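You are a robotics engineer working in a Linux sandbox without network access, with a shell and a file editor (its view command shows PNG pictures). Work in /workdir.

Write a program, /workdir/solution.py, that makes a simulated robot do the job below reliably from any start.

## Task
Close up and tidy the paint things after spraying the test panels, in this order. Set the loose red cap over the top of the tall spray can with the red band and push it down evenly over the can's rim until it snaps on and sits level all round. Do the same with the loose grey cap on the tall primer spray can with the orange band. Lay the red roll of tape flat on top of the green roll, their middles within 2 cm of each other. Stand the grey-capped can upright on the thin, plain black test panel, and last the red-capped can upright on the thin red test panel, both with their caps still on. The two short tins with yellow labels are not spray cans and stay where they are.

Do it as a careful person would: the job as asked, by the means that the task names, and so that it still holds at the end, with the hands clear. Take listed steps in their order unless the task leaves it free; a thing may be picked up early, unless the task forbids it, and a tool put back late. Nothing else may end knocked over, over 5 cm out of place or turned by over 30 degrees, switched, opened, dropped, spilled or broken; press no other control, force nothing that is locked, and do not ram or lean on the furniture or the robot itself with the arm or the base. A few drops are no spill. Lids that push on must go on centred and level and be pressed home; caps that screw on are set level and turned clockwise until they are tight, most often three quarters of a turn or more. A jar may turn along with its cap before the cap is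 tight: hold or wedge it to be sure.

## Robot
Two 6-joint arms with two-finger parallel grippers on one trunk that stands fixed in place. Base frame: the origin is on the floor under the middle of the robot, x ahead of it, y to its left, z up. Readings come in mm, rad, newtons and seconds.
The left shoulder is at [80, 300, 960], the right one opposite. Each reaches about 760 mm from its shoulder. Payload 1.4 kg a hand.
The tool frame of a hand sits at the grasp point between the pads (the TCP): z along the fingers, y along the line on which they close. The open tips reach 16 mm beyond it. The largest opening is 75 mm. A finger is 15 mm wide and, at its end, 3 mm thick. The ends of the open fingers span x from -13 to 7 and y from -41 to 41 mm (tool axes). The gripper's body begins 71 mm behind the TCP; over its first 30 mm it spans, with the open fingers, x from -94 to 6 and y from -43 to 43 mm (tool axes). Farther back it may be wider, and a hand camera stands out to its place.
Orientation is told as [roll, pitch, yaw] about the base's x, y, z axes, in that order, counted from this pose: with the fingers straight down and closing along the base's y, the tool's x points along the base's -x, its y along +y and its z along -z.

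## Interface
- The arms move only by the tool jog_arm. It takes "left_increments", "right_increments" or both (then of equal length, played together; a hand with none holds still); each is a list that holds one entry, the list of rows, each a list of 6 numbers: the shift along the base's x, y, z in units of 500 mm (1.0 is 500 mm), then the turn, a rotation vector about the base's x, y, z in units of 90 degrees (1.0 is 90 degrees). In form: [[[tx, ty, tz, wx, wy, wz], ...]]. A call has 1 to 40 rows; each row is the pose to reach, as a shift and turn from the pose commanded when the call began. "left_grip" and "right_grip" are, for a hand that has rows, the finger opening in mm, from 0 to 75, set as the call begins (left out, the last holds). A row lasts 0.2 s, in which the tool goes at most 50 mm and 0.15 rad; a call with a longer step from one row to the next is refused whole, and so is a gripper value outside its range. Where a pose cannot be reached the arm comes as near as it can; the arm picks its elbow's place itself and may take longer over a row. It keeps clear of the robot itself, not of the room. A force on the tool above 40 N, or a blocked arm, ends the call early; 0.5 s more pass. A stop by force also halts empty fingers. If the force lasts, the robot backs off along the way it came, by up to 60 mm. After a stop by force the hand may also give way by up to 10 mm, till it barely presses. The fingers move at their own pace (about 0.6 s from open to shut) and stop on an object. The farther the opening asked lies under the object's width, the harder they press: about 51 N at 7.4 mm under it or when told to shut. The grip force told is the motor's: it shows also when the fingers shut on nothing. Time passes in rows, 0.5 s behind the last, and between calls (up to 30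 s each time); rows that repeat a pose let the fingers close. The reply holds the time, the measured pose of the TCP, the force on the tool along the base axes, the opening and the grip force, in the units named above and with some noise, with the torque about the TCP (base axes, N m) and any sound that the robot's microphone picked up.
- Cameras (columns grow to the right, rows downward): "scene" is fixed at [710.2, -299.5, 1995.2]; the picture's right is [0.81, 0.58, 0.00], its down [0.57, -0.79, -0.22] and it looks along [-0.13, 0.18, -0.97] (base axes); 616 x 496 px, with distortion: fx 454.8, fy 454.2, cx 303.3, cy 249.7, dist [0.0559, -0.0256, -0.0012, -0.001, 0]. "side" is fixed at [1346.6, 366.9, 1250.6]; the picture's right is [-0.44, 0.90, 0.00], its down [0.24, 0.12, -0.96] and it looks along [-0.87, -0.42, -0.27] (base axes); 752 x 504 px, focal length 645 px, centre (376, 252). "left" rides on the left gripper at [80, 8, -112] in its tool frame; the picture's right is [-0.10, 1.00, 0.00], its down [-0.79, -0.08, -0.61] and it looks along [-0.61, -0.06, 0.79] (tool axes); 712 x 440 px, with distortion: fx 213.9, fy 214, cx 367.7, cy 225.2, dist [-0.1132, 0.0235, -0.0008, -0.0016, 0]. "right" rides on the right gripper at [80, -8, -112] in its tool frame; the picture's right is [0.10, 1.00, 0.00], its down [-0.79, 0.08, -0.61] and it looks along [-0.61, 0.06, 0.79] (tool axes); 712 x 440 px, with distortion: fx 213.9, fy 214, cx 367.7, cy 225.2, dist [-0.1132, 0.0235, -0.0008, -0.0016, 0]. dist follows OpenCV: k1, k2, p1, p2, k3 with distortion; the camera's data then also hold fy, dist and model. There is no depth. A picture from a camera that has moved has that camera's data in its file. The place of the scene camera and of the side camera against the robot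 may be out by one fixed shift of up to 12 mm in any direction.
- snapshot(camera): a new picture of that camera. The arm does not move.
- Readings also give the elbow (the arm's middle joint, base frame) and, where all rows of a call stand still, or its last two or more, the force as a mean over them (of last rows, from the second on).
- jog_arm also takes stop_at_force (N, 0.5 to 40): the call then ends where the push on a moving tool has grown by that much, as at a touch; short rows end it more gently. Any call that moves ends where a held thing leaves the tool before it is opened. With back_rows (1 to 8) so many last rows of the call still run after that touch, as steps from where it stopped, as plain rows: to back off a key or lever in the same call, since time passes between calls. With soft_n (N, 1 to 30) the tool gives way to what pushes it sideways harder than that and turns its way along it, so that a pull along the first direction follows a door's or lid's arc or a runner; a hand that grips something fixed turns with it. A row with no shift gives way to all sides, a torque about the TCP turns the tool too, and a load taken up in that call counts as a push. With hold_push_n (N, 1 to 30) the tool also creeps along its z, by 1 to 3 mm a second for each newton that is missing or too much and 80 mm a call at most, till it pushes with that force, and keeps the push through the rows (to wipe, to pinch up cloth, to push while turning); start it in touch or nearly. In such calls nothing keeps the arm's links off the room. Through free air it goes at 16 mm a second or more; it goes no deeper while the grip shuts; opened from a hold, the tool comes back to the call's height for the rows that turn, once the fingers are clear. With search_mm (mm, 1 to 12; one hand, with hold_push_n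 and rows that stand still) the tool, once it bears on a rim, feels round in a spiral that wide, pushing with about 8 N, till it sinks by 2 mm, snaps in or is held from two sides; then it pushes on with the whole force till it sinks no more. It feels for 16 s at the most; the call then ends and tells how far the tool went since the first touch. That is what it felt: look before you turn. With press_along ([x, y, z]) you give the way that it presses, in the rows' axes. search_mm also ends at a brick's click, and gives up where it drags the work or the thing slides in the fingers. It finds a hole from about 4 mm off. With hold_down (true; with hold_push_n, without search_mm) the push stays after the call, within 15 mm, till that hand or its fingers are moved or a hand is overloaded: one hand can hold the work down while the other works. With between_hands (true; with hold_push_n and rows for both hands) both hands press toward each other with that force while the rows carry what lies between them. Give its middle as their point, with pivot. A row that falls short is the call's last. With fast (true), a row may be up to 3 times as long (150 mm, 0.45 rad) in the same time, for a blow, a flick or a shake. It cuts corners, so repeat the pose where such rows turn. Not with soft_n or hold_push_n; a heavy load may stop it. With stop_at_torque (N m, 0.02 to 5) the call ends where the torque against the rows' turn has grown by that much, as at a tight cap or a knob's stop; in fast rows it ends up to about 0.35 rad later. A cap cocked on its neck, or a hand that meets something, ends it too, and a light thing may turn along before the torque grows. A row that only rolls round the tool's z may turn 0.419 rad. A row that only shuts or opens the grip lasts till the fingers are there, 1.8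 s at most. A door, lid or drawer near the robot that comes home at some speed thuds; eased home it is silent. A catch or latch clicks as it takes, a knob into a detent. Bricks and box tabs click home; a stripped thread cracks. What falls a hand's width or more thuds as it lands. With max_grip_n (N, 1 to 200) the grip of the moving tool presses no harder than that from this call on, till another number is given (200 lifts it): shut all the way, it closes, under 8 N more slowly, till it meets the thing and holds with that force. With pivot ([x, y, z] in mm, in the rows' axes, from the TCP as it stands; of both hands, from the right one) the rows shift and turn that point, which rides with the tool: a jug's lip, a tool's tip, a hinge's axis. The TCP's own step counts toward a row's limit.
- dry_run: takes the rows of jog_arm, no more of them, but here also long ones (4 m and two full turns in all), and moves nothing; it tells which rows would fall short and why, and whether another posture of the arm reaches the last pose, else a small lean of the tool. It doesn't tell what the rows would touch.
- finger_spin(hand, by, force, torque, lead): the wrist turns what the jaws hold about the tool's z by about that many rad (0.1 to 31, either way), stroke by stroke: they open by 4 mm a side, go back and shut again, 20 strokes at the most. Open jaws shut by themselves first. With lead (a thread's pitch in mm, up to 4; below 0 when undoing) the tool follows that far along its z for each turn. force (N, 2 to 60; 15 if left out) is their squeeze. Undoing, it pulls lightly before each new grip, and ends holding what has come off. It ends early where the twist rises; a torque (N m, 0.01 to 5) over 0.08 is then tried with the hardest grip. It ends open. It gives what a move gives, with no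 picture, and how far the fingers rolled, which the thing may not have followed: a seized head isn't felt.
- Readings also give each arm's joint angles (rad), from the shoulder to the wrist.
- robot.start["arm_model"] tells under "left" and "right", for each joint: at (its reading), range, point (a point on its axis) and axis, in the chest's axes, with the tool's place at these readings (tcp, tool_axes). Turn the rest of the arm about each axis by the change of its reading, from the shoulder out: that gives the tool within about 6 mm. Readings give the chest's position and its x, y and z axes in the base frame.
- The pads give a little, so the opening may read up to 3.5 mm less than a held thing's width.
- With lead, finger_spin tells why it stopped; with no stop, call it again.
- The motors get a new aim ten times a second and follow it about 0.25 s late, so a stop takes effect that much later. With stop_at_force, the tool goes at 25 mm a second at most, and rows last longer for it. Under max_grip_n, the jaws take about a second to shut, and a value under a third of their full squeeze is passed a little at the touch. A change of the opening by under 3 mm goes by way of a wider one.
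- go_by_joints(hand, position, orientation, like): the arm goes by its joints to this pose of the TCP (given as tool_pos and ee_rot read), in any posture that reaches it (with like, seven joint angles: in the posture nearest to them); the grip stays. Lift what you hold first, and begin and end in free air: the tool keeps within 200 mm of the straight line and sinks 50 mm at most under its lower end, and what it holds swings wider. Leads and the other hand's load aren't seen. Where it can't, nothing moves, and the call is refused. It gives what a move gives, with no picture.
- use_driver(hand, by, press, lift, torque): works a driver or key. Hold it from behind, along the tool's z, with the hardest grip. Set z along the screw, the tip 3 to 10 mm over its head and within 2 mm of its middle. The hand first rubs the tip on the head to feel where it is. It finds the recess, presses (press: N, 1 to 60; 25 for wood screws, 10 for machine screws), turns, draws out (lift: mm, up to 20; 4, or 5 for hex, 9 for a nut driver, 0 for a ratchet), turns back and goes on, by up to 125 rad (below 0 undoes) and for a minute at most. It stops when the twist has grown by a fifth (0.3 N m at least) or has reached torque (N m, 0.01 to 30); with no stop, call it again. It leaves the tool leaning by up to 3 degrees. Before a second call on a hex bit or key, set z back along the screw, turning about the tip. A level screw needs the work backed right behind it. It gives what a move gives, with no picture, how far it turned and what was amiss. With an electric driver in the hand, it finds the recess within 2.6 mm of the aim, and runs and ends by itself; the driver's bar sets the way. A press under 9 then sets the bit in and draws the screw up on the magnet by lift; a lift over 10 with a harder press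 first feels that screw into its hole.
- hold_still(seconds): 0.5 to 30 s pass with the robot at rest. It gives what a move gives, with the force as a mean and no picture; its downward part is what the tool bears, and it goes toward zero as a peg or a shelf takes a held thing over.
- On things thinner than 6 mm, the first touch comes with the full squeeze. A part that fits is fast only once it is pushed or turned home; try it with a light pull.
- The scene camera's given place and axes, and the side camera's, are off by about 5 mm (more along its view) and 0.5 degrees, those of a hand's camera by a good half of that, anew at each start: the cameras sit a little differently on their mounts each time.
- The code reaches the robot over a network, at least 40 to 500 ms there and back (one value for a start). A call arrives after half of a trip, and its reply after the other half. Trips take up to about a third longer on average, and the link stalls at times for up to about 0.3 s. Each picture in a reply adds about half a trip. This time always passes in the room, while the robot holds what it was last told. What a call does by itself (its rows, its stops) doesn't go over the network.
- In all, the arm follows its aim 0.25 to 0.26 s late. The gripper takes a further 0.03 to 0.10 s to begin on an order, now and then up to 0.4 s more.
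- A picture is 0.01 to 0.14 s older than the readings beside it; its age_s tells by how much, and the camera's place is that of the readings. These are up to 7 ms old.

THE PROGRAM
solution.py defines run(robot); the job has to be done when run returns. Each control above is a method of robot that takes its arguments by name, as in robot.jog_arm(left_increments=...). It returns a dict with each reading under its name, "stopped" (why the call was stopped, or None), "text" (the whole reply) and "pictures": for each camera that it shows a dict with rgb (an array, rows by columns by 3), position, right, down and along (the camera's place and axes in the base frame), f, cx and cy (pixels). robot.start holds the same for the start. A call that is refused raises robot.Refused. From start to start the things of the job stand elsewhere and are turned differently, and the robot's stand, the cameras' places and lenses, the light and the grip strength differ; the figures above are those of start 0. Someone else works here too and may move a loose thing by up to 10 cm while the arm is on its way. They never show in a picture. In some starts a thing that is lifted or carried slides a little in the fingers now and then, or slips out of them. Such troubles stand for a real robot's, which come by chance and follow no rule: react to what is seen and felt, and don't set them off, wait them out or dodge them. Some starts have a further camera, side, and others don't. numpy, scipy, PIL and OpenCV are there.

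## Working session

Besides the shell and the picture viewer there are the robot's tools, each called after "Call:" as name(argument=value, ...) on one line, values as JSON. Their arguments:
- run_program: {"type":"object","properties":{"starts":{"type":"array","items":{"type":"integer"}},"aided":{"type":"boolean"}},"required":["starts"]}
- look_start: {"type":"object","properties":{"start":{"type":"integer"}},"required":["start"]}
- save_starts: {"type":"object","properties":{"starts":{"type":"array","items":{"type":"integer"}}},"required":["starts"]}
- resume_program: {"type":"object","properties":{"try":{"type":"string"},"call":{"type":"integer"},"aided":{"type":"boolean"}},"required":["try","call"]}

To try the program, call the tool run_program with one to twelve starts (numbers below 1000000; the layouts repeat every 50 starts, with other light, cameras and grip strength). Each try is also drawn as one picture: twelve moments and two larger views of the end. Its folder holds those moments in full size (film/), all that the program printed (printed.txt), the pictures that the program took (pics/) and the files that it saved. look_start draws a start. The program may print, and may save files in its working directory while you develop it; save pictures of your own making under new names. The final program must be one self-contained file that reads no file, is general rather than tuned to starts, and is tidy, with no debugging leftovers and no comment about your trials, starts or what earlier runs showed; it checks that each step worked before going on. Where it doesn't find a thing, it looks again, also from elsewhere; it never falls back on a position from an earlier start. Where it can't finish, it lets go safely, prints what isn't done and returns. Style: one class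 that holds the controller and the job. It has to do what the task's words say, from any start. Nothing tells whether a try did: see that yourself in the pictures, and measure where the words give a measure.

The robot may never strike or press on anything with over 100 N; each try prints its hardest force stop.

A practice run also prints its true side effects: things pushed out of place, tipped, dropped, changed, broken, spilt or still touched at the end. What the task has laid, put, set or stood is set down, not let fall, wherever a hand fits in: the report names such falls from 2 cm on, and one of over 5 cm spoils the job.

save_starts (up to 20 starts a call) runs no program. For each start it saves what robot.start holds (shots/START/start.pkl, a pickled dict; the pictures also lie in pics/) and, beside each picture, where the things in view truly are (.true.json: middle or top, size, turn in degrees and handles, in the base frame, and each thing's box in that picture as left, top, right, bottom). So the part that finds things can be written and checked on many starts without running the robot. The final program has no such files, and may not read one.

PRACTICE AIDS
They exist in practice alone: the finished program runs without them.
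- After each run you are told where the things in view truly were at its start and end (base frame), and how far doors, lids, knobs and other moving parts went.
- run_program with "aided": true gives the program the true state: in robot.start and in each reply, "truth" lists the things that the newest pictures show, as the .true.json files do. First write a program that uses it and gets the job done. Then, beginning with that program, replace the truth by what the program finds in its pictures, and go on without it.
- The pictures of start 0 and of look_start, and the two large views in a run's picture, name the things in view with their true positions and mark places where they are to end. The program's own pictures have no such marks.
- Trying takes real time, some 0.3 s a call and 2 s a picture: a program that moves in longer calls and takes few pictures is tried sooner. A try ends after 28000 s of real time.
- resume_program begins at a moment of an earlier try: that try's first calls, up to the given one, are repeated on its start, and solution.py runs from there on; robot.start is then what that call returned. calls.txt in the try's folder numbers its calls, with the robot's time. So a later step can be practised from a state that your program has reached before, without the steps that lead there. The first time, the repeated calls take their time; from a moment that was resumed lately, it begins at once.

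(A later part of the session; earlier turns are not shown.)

View /workdir/view/scene_grid0.png

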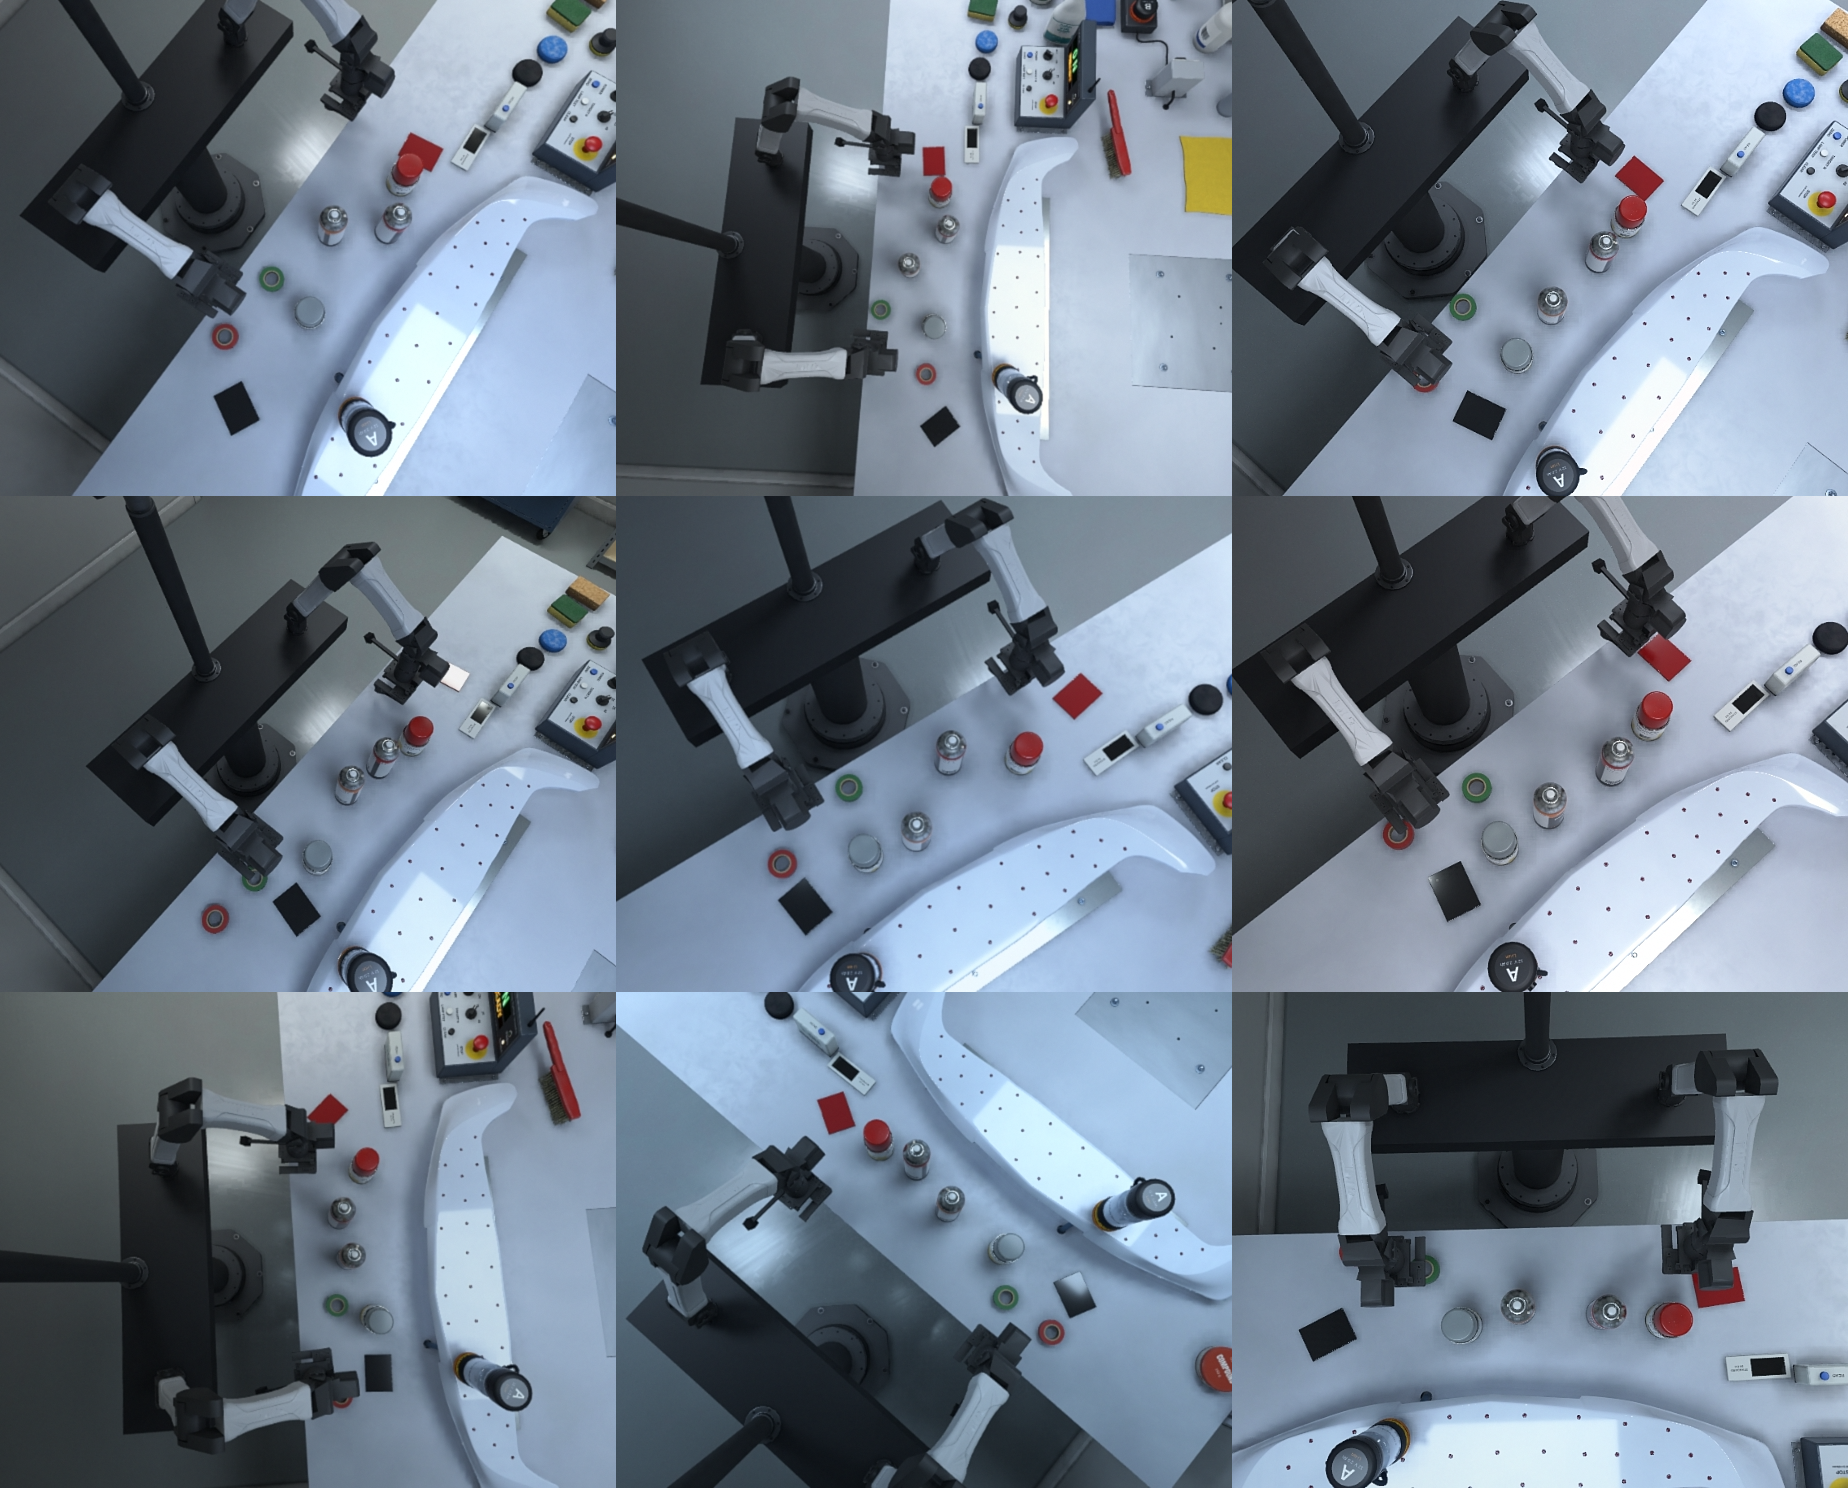

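```bash
cd /workdir; python3 -c "
import cv2,numpy as np
ims=[cv2.imread(f'shots/{s}/pics/000_side.png') for s in range(0,6)]
print([i.shape for i in ims])
ims=[cv2.resize(i,(752,504)) for i in ims]
g=np.vstack([np.hstack(ims[r*2:r*2+2]) for r in range(3)])
cv2.imwrite(f'view/side_grid.png',g)
im=cv2.imread('shots/0/pics/000_side.png')[200:500,150:650]
cv2.imwrite('view/a.png',cv2.resize(im,None,fx=3,fy=3,interpolation=cv2.INTER_CUBIC))
"; cat shots/0/pics/000_side.true.json | head -c 3000; echo; python3 -c "
import json
for s in (3,):
  for c in ('scene','side'):
    for o in json.load(open(f'/workdir/shots/{s}/pics/000_{c}.true.json'))['things']: print(o)
"
```

```text
[(504, 752, 3), (504, 752, 3), (504, 752, 3), (504, 752, 3), (504, 752, 3), (504, 752, 3)]
{"time_s": 0.0, "things": [{"name": "spray can", "centre": [714.0, 69.0, 939.0], "size": [66.0, 66.0, 179.0], "yaw": 106.0, "tilt": 0, "foot_top_z": [850.0, 1029.0], "box": [357, 273, 413, 404]}, {"name": "spray can", "centre": [597.0, -19.0, 939.0], "size": [66.0, 66.0, 179.0], "yaw": -171.0, "tilt": 0, "foot_top_z": [850.0, 1029.0], "box": [340, 241, 387, 374]}, {"name": "insulating tape", "centre": [533.0, -380.0, 859.0], "size": [62.0, 62.0, 19.0], "yaw": 70.0, "tilt": 0, "foot_top_z": [850.0, 869.0], "box": [177, 294, 190, 315]}, {"name": "insulating tape", "centre": [543.0, -201.0, 859.0], "size": [62.0, 62.0, 19.0], "yaw": -98.0, "tilt": 0, "foot_top_z": [850.0, 869.0], "box": [258, 311, 298, 336]}, {"name": "paint test panel", "centre": [653.0, -497.0, 852.0], "size": [100.0, 75.0, 5.0], "yaw": -28.0, "tilt": 0, "foot_top_z": [850.0, 855.0], "box": [83, 306, 129, 320]}, {"name": "paint test panel", "centre": [668.0, 305.0, 852.0], "size": [100.0, 75.0, 5.0], "yaw": 6.0, "tilt": 0, "foot_top_z": [850.0, 855.0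], "box": [554, 414, 630, 477]}, {"name": "small wax polish tin", "centre": [670.0, -220.0, 886.0], "size": [74.0, 74.0, 72.0], "yaw": -90.0, "tilt": 0, "foot_top_z": [850.0, 922.0], "box": [187, 305, 242, 347]}, {"name": "small wax polish tin", "centre": [670.0, 200.0, 886.0], "size": [74.0, 74.0, 72.0], "yaw": -90.0, "tilt": 0, "foot_top_z": [850.0, 922.0], "box": [469, 361, 537, 441]}, {"name": "lid", "centre": [670.0, -220.0, 948.0], "size": [66.0, 66.0, 51.0], "yaw": -90.0, "tilt": 0, "foot_top_z": [922.0, 973.0], "box": [189, 270, 238, 318]}, {"name": "lid", "centre": [670.0, 200.0, 948.0], "size": [66.0, 66.0, 51.0], "yaw": -90.0, "tilt": 0, "foot_top_z": [922.0, 973.0], "box": [475, 317, 535, 381]}, {"name": "calibration tile", "centre": [770.0, 390.0, 854.0], "size": [130.0, 50.0, 8.0], "yaw": -88.0, "tilt": 0, "foot_top_z": [850.0, 858.0], "box": [598, 484, 685, 504]}, {"name": "read button", "centre": [785.0, 492.0, 919.0], "handles": [[785.0, 492.0, 923.0]], "moves": "slides", "axis": [0.0, 0.0, -1.0], "now": -0.0, "shut_open": [0.0, 3.0]}, {"name": "gloss meter", "centre": [785.0, 520.0, 883.0], "size": [116.0, 38.0, 66.0], "yaw": -90.0, "tilt": 0, "foot_top_z": [850.0, 916.0]}]}
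{'name': 'spray can', 'centre': [541.0, 83.0, 939.0], 'size': [66.0, 66.0, 179.0], 'yaw': -179.0, 'tilt': 0, 'foot_top_z': [850.0, 1029.0], 'box': [366, 241, 400, 283]}
{'name': 'spray can', 'centre': [520.0, -32.0, 939.0], 'size': [66.0, 66.0, 179.0], 'yaw': -118.0, 'tilt': 0, 'foot_top_z': [850.0, 1029.0], 'box': [335, 269, 365, 310]}
{'name': 'insulating tape', 'centre': [470.0, -483.0, 859.0], 'size': [62.0, 62.0, 19.0], 'yaw': 45.0, 'tilt': 0, 'foot_top_z': [850.0, 869.0], 'box': [202, 409, 230, 438]}
{'name': 'insulating tape', 'centre': [479.0, -354.0, 859.0], 'size': [62.0, 62.0, 19.0], 'yaw': -51.0, 'tilt': 0, 'foot_top_z': [850.0, 869.0], 'box': [242, 370, 268, 396]}
{'name': 'paint test panel', 'centre': [605.0, -341.0, 852.0], 'size': [100.0, 75.0, 5.0], 'yaw': -12.0, 'tilt': 0, 'foot_top_z': [850.0, 855.0], 'box': [272, 386, 321, 441]}
{'name': 'paint test panel', 'centre': [529.0, 462.0, 852.0], 'size': [100.0, 75.0, 5.0], 'yaw': 6.0, 'tilt': 0, 'foot_top_z': [850.0, 855.0], 'box': [440, 165, 470, 196]}
{'name': 'small wax polish tin', 'centre': [570.0, -220.0, 886.0], 'size': [74.0, 74.0, 72.0], 'yaw': -90.0, 'tilt': 0, 'foot_top_z': [850.0, 922.0], 'box': [302, 350, 333, 379]}
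{'name': 'small wax polish tin', 'centre': [570.0, 200.0, 886.0], 'size': [74.0, 74.0, 72.0], 'yaw': -90.0, 'tilt': 0, 'foot_top_z': [850.0, 922.0], 'box': [397, 229, 431, 261]}
{'name': 'lid', 'centre': [570.0, -220.0, 948.0], 'size': [66.0, 66.0, 51.0], 'yaw': -90.0, 'tilt': 0, 'foot_top_z': [922.0, 973.0], 'box': [304, 344, 332, 374]}
{'name': 'lid', 'centre': [570.0, 200.0, 948.0], 'size': [66.0, 66.0, 51.0], 'yaw': -90.0, 'tilt': 0, 'foot_top_z': [922.0, 973.0], 'box': [405, 220, 434, 250]}
{'name': 'calibration tile', 'centre': [670.0, 390.0, 854.0], 'size': [130.0, 50.0, 8.0], 'yaw': -88.0, 'tilt': 0, 'foot_top_z': [850.0, 858.0], 'box': [458, 202, 496, 243]}
{'name': 'read button', 'centre': [685.0, 492.0, 919.0], 'handles': [[685.0, 492.0, 923.0]], 'moves': 'slides', 'axis': [0.0, 0.0, -1.0], 'now': -0.0, 'shut_open': [0.0, 3.0], 'box': [507, 187, 514, 193]}
{'name': 'gloss meter', 'centre': [685.0, 520.0, 883.0], 'size': [116.0, 38.0, 66.0], 'yaw': -90.0, 'tilt': 0, 'foot_top_z': [850.0, 916.0], 'box': [490, 168, 530, 212]}
{'name': 'orange polishing pad', 'centre': [776.0, -346.0, 969.0], 'size': [78.0, 78.0, 22.0], 'yaw': -90.0, 'tilt': 179, 'foot_top_z': [958.0, 981.0], 'box': [338, 450, 363, 485]}
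{'name': 'yellow backing plate', 'centre': [776.0, -346.0, 985.0], 'moves': 'turns', 'axis': [0.01, 0.0, -1.0], 'pivot': [776.0, -346.0, 980.0], 'now': 0.0, 'shut_open': [0.0, 360.0]}
{'name': 'rotary polisher', 'centre': [779.0, -339.0, 1076.0], 'size': [92.0, 77.0, 170.0], 'yaw': -121.0, 'tilt': 1, 'foot_top_z': [991.0, 1162.0], 'box': [339, 451, 397, 491]}
{'name': 'spray can', 'centre': [541.0, 83.0, 939.0], 'size': [66.0, 66.0, 179.0], 'yaw': -179.0, 'tilt': 0, 'foot_top_z': [850.0, 1029.0], 'box': [243, 209, 287, 276]}
{'name': 'spray can', 'centre': [520.0, -32.0, 939.0], 'size': [66.0, 66.0, 179.0], 'yaw': -118.0, 'tilt': 0, 'foot_top_z': [850.0, 1029.0], 'box': [237, 187, 274, 281]}
{'name': 'insulating tape', 'centre': [470.0, -483.0, 859.0], 'size': [62.0, 62.0, 19.0], 'yaw': 45.0, 'tilt': 0, 'foot_top_z': [850.0, 869.0], 'box': [222, 190, 240, 205]}
{'name': 'insulating tape', 'centre': [479.0, -354.0, 859.0], 'size': [62.0, 62.0, 19.0], 'yaw': -51.0, 'tilt': 0, 'foot_top_z': [850.0, 869.0], 'box': [225, 206, 239, 222]}
{'name': 'paint test panel', 'centre': [605.0, -341.0, 852.0], 'size': [100.0, 75.0, 5.0], 'yaw': -12.0, 'tilt': 0, 'foot_top_z': [850.0, 855.0], 'box': [162, 221, 194, 237]}
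{'name': 'paint test panel', 'centre': [529.0, 462.0, 852.0], 'size': [100.0, 75.0, 5.0], 'yaw': 6.0, 'tilt': 0, 'foot_top_z': [850.0, 855.0], 'box': [330, 410, 433, 486]}
{'name': 'small wax polish tin', 'centre': [570.0, -220.0, 886.0], 'size': [74.0, 74.0, 72.0], 'yaw': -90.0, 'tilt': 0, 'foot_top_z': [850.0, 922.0], 'box': [191, 211, 231, 252]}
{'name': 'small wax polish tin', 'centre': [570.0, 200.0, 886.0], 'size': [74.0, 74.0, 72.0], 'yaw': -90.0, 'tilt': 0, 'foot_top_z': [850.0, 922.0], 'box': [248, 298, 301, 359]}
{'name': 'lid', 'centre': [570.0, -220.0, 948.0], 'size': [66.0, 66.0, 51.0], 'yaw': -90.0, 'tilt': 0, 'foot_top_z': [922.0, 973.0], 'box': [190, 187, 225, 220]}
{'name': 'lid', 'centre': [570.0, 200.0, 948.0], 'size': [66.0, 66.0, 51.0], 'yaw': -90.0, 'tilt': 0, 'foot_top_z': [922.0, 973.0], 'box': [248, 265, 295, 316]}
{'name': 'calibration tile', 'centre': [670.0, 390.0, 854.0], 'size': [130.0, 50.0, 8.0], 'yaw': -88.0, 'tilt': 0, 'foot_top_z': [850.0, 858.0], 'box': [213, 406, 289, 481]}
{'name': 'read button', 'centre': [685.0, 492.0, 919.0], 'handles': [[685.0, 492.0, 923.0]], 'moves': 'slides', 'axis': [0.0, 0.0, -1.0], 'now': -0.0, 'shut_open': [0.0, 3.0], 'box': [248, 462, 265, 480]}
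{'name': 'gloss meter', 'centre': [685.0, 520.0, 883.0], 'size': [116.0, 38.0, 66.0], 'yaw': -90.0, 'tilt': 0, 'foot_top_z': [850.0, 916.0], 'box': [232, 450, 292, 504]}
{'name': 'orange polishing pad', 'centre': [776.0, -346.0, 969.0], 'size': [78.0, 78.0, 22.0], 'yaw': -90.0, 'tilt': 179, 'foot_top_z': [958.0, 981.0], 'box': [71, 184, 113, 201]}
{'name': 'yellow backing plate', 'centre': [776.0, -346.0, 985.0], 'moves': 'turns', 'axis': [0.01, 0.0, -1.0], 'pivot': [776.0, -346.0, 980.0], 'now': 0.0, 'shut_open': [0.0, 360.0], 'box': [71, 179, 111, 192]}
{'name': 'rotary polisher', 'centre': [779.0, -339.0, 1076.0], 'size': [92.0, 77.0, 170.0], 'yaw': -121.0, 'tilt': 1, 'foot_top_z': [991.0, 1162.0], 'box': [50, 95, 110, 184]}
```

View /workdir/view/side_grid.png

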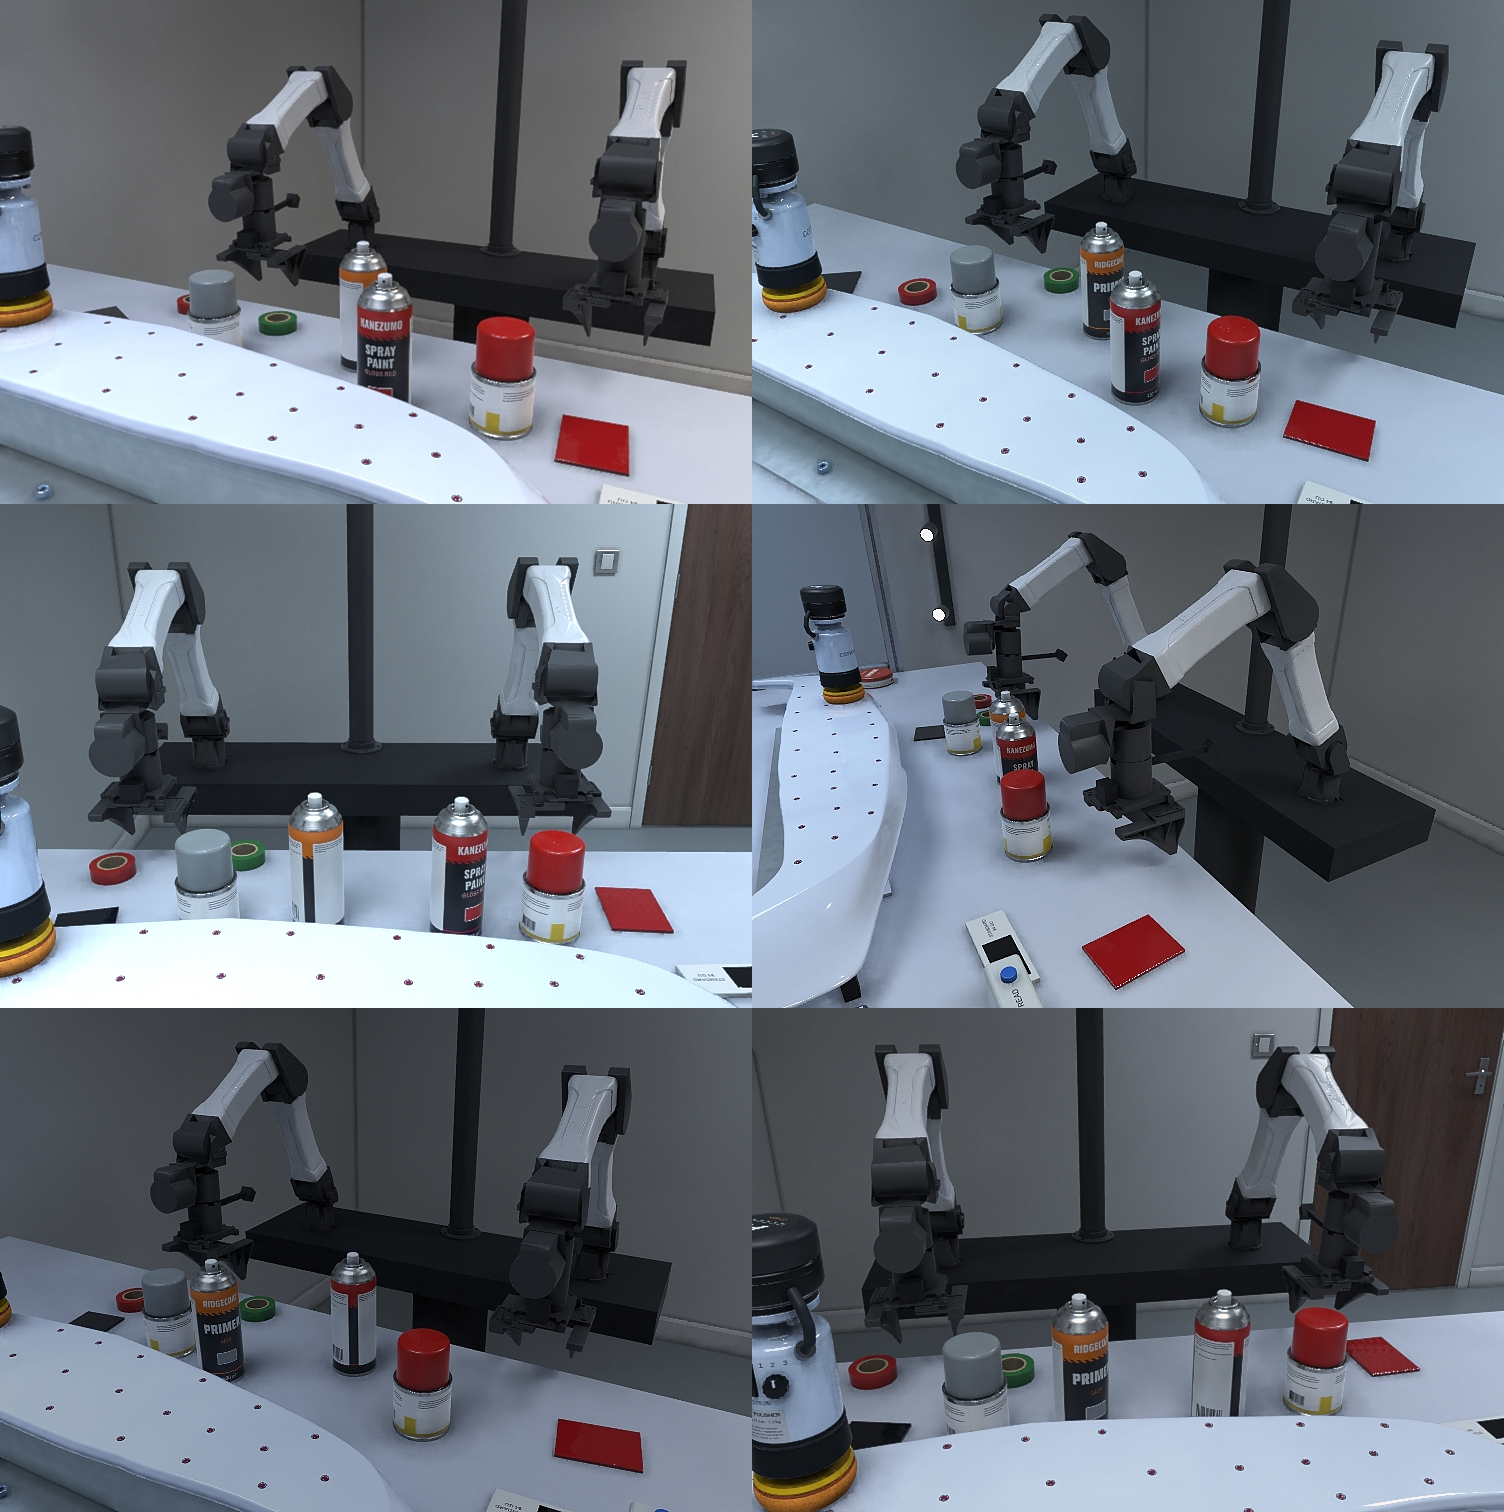

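View /workdir/view/a.png

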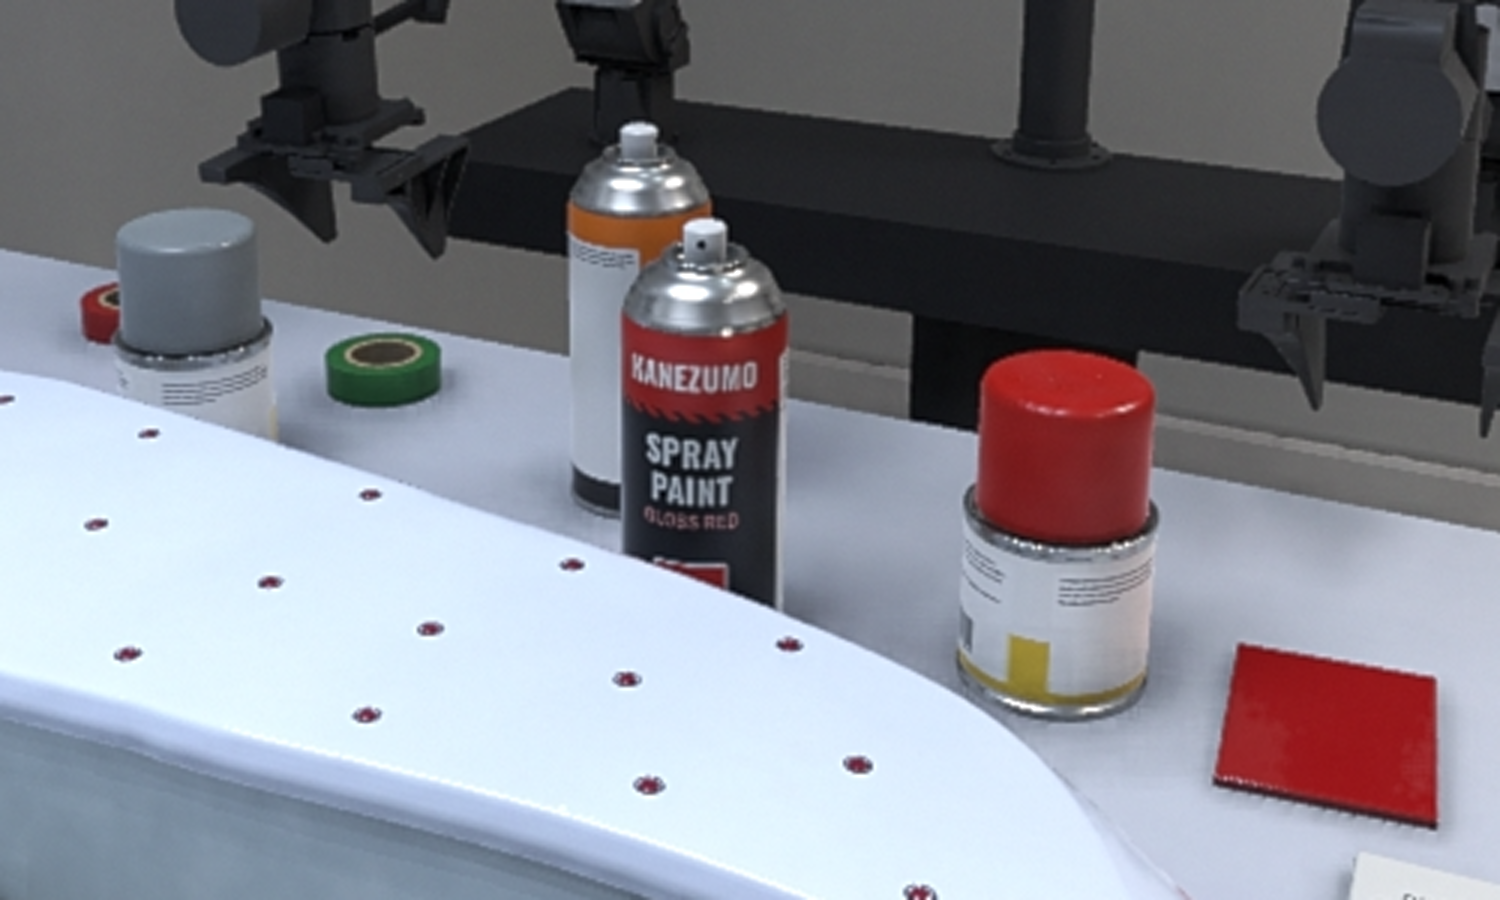

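```bash
mkdir -p /workdir/dev; cd /workdir; cat > dev/kin.py <<'E'
import numpy as np, pickle
from scipy.spatial.transform import Rotation as Rot
def rv(v): return Rot.from_rotvec(v).as_matrix()
R0=np.diag([-1.,1.,-1.])
def ee2R(e): return Rot.from_euler('xyz',e).as_matrix()@R0
def toolR(head,pitch,roll=0):
    """heading (rad) about z, pitch below horizontal (rad)"""
    return rv([0,0,head])@rv([0,-(np.pi/2-pitch),0])@R0@rv([0,0,roll])
class Kin:
    def __init__(s,m,chest=(0,0,960)):
        s.at=np.array(m['at']); s.rng=np.array(m['range']); s.pt=np.array(m['point'])+chest; s.ax=np.array(m['axis'])
        s.tcp=np.array(m['tcp'])+chest; s.R=Rot.from_matrix(np.array(m['tool_axes']).T).as_matrix()
        s.idx=[0,1,3,4,5,6]
    def fk(s,q,jac=False):
        R=np.eye(3);t=np.zeros(3);P=[];A=[]
        for i in s.idx:
            a=R@s.ax[i];a/=np.linalg.norm(a);p=R@s.pt[i]+t;P.append(p);A.append(a)
            d=rv(a*(q[i]-s.at[i]));R=d@R;t=d@(t-p)+p
        p=R@s.tcp+t;Rt=R@s.R
        if not jac: return p,Rt
        J=np.array([np.r_[np.cross(a,p-o),a*200] for a,o in zip(A,P)]).T
        return p,Rt,J,P
    def ik(s,p,R,q0=None):
        q=(s.at if q0 is None else q0).copy()
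        for it in range(80):
            pp,RR,J,_=s.fk(q,True)
            e=np.r_[p-pp,200*Rot.from_matrix(R@RR.T).as_rotvec()]
            if np.linalg.norm(e)<0.1: break
            dq=J.T@np.linalg.solve(J@J.T+100*np.eye(6),e); dq*=min(1,0.3/np.abs(dq).max())
            q[s.idx]+=dq; q=np.clip(q,s.rng[:,0],s.rng[:,1])
        return q,np.linalg.norm(e)
if __name__=='__main__':
    st=pickle.load(open('/workdir/shots/0/start.pkl','rb'))
    k=Kin(st['arm_model']['left'])
    np.set_printoptions(precision=2,suppress=True)
    for r in (250,300,350,400,450,550,650,700,720):
        for z in (865,950,1075,1150):
            ok=[]
            for p in range(-10,91,10):
                q,e=k.ik(np.array([60+r,300,z]),toolR(0,np.radians(p)))
                if e<1: ok.append(p)
            print(r,z,ok)
    print(k.ik(np.array([620,300,950]),toolR(0,np.radians(10))))
E
python3 dev/kin.py
```

```text
250 865 [40, 50, 60, 70, 80, 90]
250 950 [20, 30, 40, 50, 60, 70, 80, 90]
250 1075 [-10, 0, 10, 20, 30, 40, 50, 60, 70]
250 1150 [-10, 0, 10, 20, 30, 40, 50, 60]
300 865 [30, 40, 50, 60, 70, 80, 90]
300 950 [10, 20, 30, 40, 50, 60, 70, 80, 90]
300 1075 [-10, 0, 10, 20, 30, 40, 50, 60, 70]
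300 1150 [-10, 0, 10, 20, 30, 40, 50, 60]
350 865 [20, 30, 40, 50, 60, 70, 80, 90]
350 950 [0, 10, 20, 30, 40, 50, 60, 70, 80, 90]
350 1075 [-10, 0, 10, 20, 30, 40, 50, 60, 70]
350 1150 [-10, 0, 10, 20, 30, 40, 50, 60]
400 865 [10, 20, 30, 40, 50, 60, 70, 80, 90]
400 950 [0, 10, 20, 30, 40, 50, 60, 70, 80, 90]
400 1075 [-10, 0, 10, 20, 30, 40, 50, 60, 70]
400 1150 [-10, 0, 10, 20, 30, 40, 50]
450 865 [10, 20, 30, 40, 50, 60, 70, 80, 90]
450 950 [0, 10, 20, 30, 40, 50, 60, 70, 80]
450 1075 [-10, 0, 10, 20, 30, 40, 50, 60]
450 1150 [-10, 0, 10, 20, 30, 40, 50]
550 865 [0, 10, 20, 30, 40, 50, 60, 70]
550 950 [-10, 0, 10, 20, 30, 40, 50, 60]
550 1075 [-10, 0, 10, 20, 30, 40]
550 1150 [-10, 0, 10, 20, 30]
650 865 [-10, 0, 10, 20, 30, 40]
650 950 [-10, 0, 10, 20, 30, 40]
650 1075 [-10, 0, 10, 20]
650 1150 [-10, 0, 10]
700 865 [-10, 0, 10, 20, 30]
700 950 [-10, 0, 10, 20, 30]
700 1075 [-10, 0, 10]
700 1150 [-10, 0]
720 865 [-10, 0, 10, 20]
720 950 [-10, 0, 10, 20]
720 1075 [-10, 0, 10]
720 1150 [-10, 0]
(array([-0.  ,  0.46,  0.  ,  2.05, -0.76,  1.57, -0.  ]), np.float64(0.09191127667763867))
```

```bash
cd /workdir; cat > dev/base.py <<'E'
import numpy as np, pickle, time, cv2
from scipy.spatial.transform import Rotation as Rot
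np.set_printoptions(precision=2,suppress=True,linewidth=200)
def rv(v): return Rot.from_rotvec(v).as_matrix()
def lg(R): return Rot.from_matrix(R).as_rotvec()
R0=np.diag([-1.,1.,-1.])
def ee2R(e): return Rot.from_euler('xyz',e).as_matrix()@R0
def toolR(head,pitch,roll=0):
    return rv([0,0,head])@rv([0,-(np.pi/2-pitch),0])@R0@rv([0,0,roll])
D=np.radians
class X:
    def __init__(s,robot):
        s.r=robot; s.last=robot.start; s.log=[('start',robot.start)]
        s.cmd={h:s.pose(h) for h in('left','right')}
    def pose(s,h): return np.array(s.last[h+'_tool_pos'],float),ee2R(s.last[h+'_ee_rot'])
    def note(s,tag,rep,h=None):
        s.last={**s.last,**rep}; s.log.append((tag,rep))
        for hh in ([h] if h else []):
            p,R=s.pose(hh)
            print(tag,'t',rep.get('t'),hh,'p',p,'err',p-s.cmd[hh][0],np.degrees(lg(R@s.cmd[hh][1].T)),'F',s.last[hh+'_wrist_force'],'w',s.last[hh+'_gripper_width'],s.last[hh+'_grip_force'],rep.get('stopped'),list(rep.get('pictures',{})))
        return rep
    def rows(s,h,p,R,step=35,astep=0.12,n=None,hold=0):
        p0,Rc=s.cmd[h]; d=np.array(p)-p0; w=lg(R@Rc.T)
        if n is None: n=max(1,int(np.ceil(max(np.linalg.norm(d)/step,np.linalg.norm(w)/astep))))
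        rows=[list(np.r_[d*k/n/500,w*k/n/(np.pi/2)]) for k in range(1,n+1)]
        return rows+[rows[-1]]*hold
    def move(s,h,p,R=None,tag='move',grip=None,step=35,hold=0,**kw):
        if R is None: R=s.cmd[h][1]
        a={h+'_increments':[s.rows(h,p,R,step,hold=hold)]}
        if grip is not None: a[h+'_grip']=grip
        rep=s.r.jog_arm(**a,**kw); s.cmd[h]=(np.array(p,float),R)
        return s.note(tag,rep,h)
    def both(s,pl,Rl,pr,Rr,n=14,tag='both'):
        rep=s.r.jog_arm(left_increments=[s.rows('left',pl,Rl,n=n)],right_increments=[s.rows('right',pr,Rr,n=n)])
        s.cmd['left']=(np.array(pl,float),Rl); s.cmd['right']=(np.array(pr,float),Rr)
        return s.note(tag,rep,'left')
    def snap(s,c,tag='snap'):
        return s.note(tag,s.r.snapshot(camera=c))
    def save(s): pickle.dump(s.log,open('log.pkl','wb'))
def things(rep,name): return [o for o in rep['truth'] if o['name']==name]
E
cat > dev/e1.py <<'E'
def run(robot):
    x=X(robot)
    try:
        print(type(robot.start['truth']), str(robot.start['truth'])[:600])
        T=robot.start['truth']
        if isinstance(T,dict): T=T['things']
        lid=max([o for o in T if o['name']=='lid'],key=lambda o:o['centre'][1]); c=np.array(lid['centre'])
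        t0=time.time()
        x.both([380,300,1000],toolR(0,D(90)),[380,-300,1000],toolR(0,D(90)),n=4)
        rep=x.both([340,300,1080],toolR(0,D(20)),[340,-300,1080],toolR(0,D(20)))
        print(rep['text'],time.time()-t0); print(rep.keys())
        rep=x.snap('scene'); print(rep['text'],rep.keys(),time.time()-t0)
        hd=np.arctan2(c[1]-300,c[0]-60); R=toolR(hd,D(12)); u=np.array([np.cos(hd),np.sin(hd),0])
        for d,dz in((150,40),(80,15),(45,8)):
            x.move('left',c-u*d+[0,0,dz],R,hold=2); x.snap('left')
        x.snap('side')
    finally: x.save()
E
cat dev/base.py dev/e1.py > solution.py
```

```text
(no output)
```

Call:
run_program(starts=[1], aided=true)

```text
start 1: the program ran to its end; ended at 12 s after 10 calls; force stops 0; side effects: none; picture: runs/003_start1/film.png
truly, at the start (base frame, mm): spray can middle [645.0, 77.0, 939.0], turned 166.0 degrees; spray can middle [536.0, -41.0, 939.0], turned 149.0 degrees; insulating tape middle [606.0, -368.0, 859.0], turned -24.0 degrees; insulating tape middle [452.0, -180.0, 859.0], turned -180.0 degrees; paint test panel middle [657.0, -519.0, 852.0], turned 40.0 degrees; paint test panel middle [595.0, 325.0, 852.0], turned -85.0 degrees; small wax polish tin middle [620.0, -220.0, 886.0], turned -90.0 degrees; small wax polish tin middle [620.0, 200.0, 886.0], turned -90.0 degrees; lid middle [620.0, -220.0, 948.0], turned -90.0 degrees; lid middle [620.0, 200.0, 948.0], turned -90.0 degrees; calibration tile middle [720.0, 390.0, 854.0], turned -88.0 degrees; read button middle [735.0, 492.0, 919.0], slid to -0.0 (shut 0.0, open 3.0); gloss meter middle [735.0, 520.0, 883.0], turned -90.0 degrees; orange polishing pad middle [826.0, -346.0, 969.0], turned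 -90.0 degrees; yellow backing plate middle [826.0, -346.0, 985.0], turned to 0.0 degrees (shut 0.0, open 360.0)
truly, at the end (base frame, mm): spray can middle [645.0, 77.0, 939.0], turned 166.0 degrees; spray can middle [536.0, -41.0, 939.0], turned 149.0 degrees; insulating tape middle [606.0, -368.0, 859.0], turned -24.0 degrees; insulating tape middle [452.0, -180.0, 859.0], turned -180.0 degrees; paint test panel middle [657.0, -519.0, 852.0], turned 40.0 degrees; paint test panel middle [595.0, 325.0, 852.0], turned -85.0 degrees; lid middle [620.0, 200.0, 948.0], turned -90.0 degrees; small wax polish tin middle [620.0, 200.0, 886.0], turned -90.0 degrees; calibration tile middle [720.0, 390.0, 854.0], turned -88.0 degrees; read button middle [735.0, 492.0, 919.0], slid to -0.0 (shut 0.0, open 3.0); lid middle [620.0, -220.0, 948.0], turned -90.0 degrees; gloss meter middle [735.0, 520.0, 883.0], turned -90.0 degrees; small wax polish tin middle [620.0, -220.0, 886.0], turned -90.0 degrees
truly, parts that move: read button slides from 0 (shut) to 3 (open) mm: -0 at the start, -0 to -0 on the way, -0 at the end; yellow backing plate turns from 0 (shut) to 360 (open) degrees: 0 at the start, 0 to 0 on the way, 0 at the end
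 1029.0]}, {'name': 'spray can', 'centre': [536.0, -41.0, 939.0], 'size': [66.0, 66.0, 179.0], 'yaw': 149.0, 'tilt': 0, 'foot_top_z': [850.0, 1029.0]}, {'name': 'insulating tape', 'centre': [606.0, -368.0, 859.0], 'size': [62.0, 62.0, 19.0], 'yaw': -24.0, 'tilt': 0, 'foot_top_z': [850.0, 869.0]}, {'name': 'insulating tape', 'centre': [452.0, -180.0, 859.0], 'size': [62.0, 62.0, 19.0], 'yaw': -180.0, 'tilt': 0, 'foot_top_z': [850.0, 869.0]}, {'name': 'paint test pane
both t 1.5 left p [379.2 298.3 993.7] err [-0.8 -1.7 -6.3] [ 0.23  0.8  -0.23] F [5.1, 0.1, 0.3] w 75.0 0.1 None []
both t 5.0 left p [ 339.8  299.6 1079.9] err [-0.2 -0.4 -0.1] [0.   0.21 0.  ] F [0.9, 1.7, 3.8] w 75.0 0.0 None []
t: 5.0
left_tool_pos: [339.8, 299.6, 1079.9]
left_ee_rot: [0.0, -1.218, 0.0]
left_wrist_force: [0.9, 1.7, 3.8]
left_wrist_torque: [-0.02, 0.13, -0.1]
left_gripper_width: 75.0
left_grip_force: 0.0
left_joint angles: [0.002, -0.827, 0.0, 2.375, 0.375, 1.573, 0.0]
left_elbow: [-114.9, 301.7, 1136.9]
right_tool_pos: [340.4, -299.0, 1081.4]
right_ee_rot: [-0.005, -1.222, 0.008]
right_wrist_force: [-0.2, -1.0, -1.5]
right_wrist_torque: [0.02, -0.04, 0.04]
right_gripper_width: 74.9
right_grip_force: 0.0
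right_joint angles: [0.003, -0.826, 0.0, 2.372, 0.374, 1.571, -0.002]
right_elbow: [-113.3, -300.7, 1140.5]
left joints allow a turn about the tool's z of: [2.094, -2.094]
right joints allow a turn about the tool's z of: [2.094, -2.094]
chest position: [0.0, -0.0, 960.2]
chest axes: [[1.0, 0.0, 0.0], [0.0, 1.0, 0.0], [0.0, 0.0, 1.0]] 5.55706262588501
dict_keys(['stopped', 'text', 't', 'left_tool_pos', 'left_ee_rot', 'left_wrist_force', 'left_wrist_torque', 'left_gripper_width', 'left_grip_force', 'left_joint angles', 'left_elbow', 'right_tool_pos', 'right_ee_rot', 'right_wrist_force', 'right_wrist_torque', 'right_gripper_width', 'right_grip_force', 'right_joint angles', 'right_elbow', "left joints allow a turn about the tool's z of", "right joints allow a turn about the tool's z of", 'chest position', 'chest axes', 'truth', 'pictures'])
taken dict_keys(['stopped', 'text', 'taken', 'truth', 'pictures']) 7.273779630661011
move t 7.6 left p [470.  227.6 984. ] err [-2.34  1.23 -4.  ] [-0.12  0.62  0.24] F [-3.8, 1.0, 0.5] w 75.0 0.0 None []
move t 9.6 left p [539.3 215.6 959.1] err [-1.95  1.54 -3.9 ] [-0.15  0.51  0.18] F [-4.1, 0.4, 0.3] w 75.0 0.0 None []
move t 11.4 left p [575.3 209.5 958.1] err [-0.4   1.59  2.1 ] [-0.32 -0.45  0.24] F [-4.0, 1.0, 1.2] w 75.0 0.0 None []
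```

```bash
cd /workdir; ls -R runs/003_start1 | head -50; cat runs/003_start1/calls.txt
```

```text
runs/003_start1:
calls.txt
film
film.png
log.pkl
pics
printed.txt
solution.py

runs/003_start1/film:
00_0s.png
01_0s.png
02_5s.png
03_5s.png
04_5s.png
05_5s.png
06_11s.png
07_11s.png
08_11s.png
09_11s.png
10_12s.png
11_12s.png

runs/003_start1/pics:
000_left.json
000_left.png
000_right.json
000_right.png
000_scene.json
000_scene.png
000_side.json
000_side.png
003_scene.json
003_scene.png
005_left.json
005_left.png
007_left.json
007_left.png
010_left.json
010_left.png
011_side.json
011_side.png
1 1.5 s jog_arm
2 5.0 s jog_arm
3 5.2 s snapshot
4 7.6 s jog_arm
5 7.8 s snapshot
6 9.6 s jog_arm
7 9.8 s snapshot
8 11.4 s jog_arm
9 11.6 s snapshot
10 11.9 s snapshot
```

View /workdir/runs/003_start1/film.png

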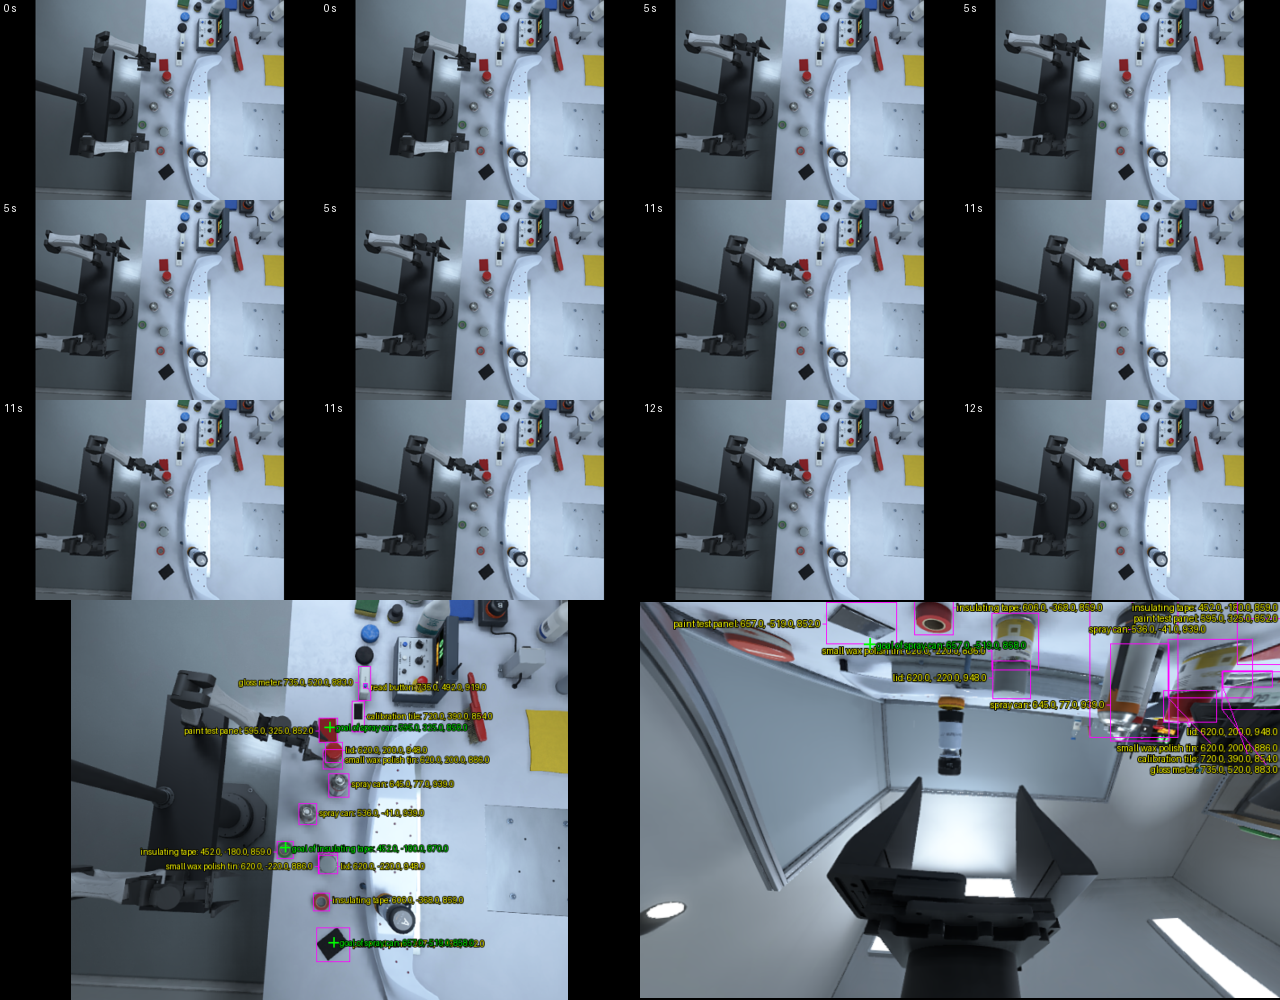

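```bash
cd /workdir; python3 -c "
import cv2,numpy as np
d='runs/003_start1/pics/'
ims=[cv2.imread(d+n)[::-1,::-1] for n in ('005_left.png','007_left.png','010_left.png')]
s=cv2.imread(d+'011_side.png')[60:500,20:732]
g=np.vstack([np.hstack(ims[:2]),np.hstack([ims[2],s])])
cv2.imwrite('view/a.png',cv2.resize(g,None,fx=1.3,fy=1.3,interpolation=cv2.INTER_CUBIC))
"
```

```text
(no output)
```

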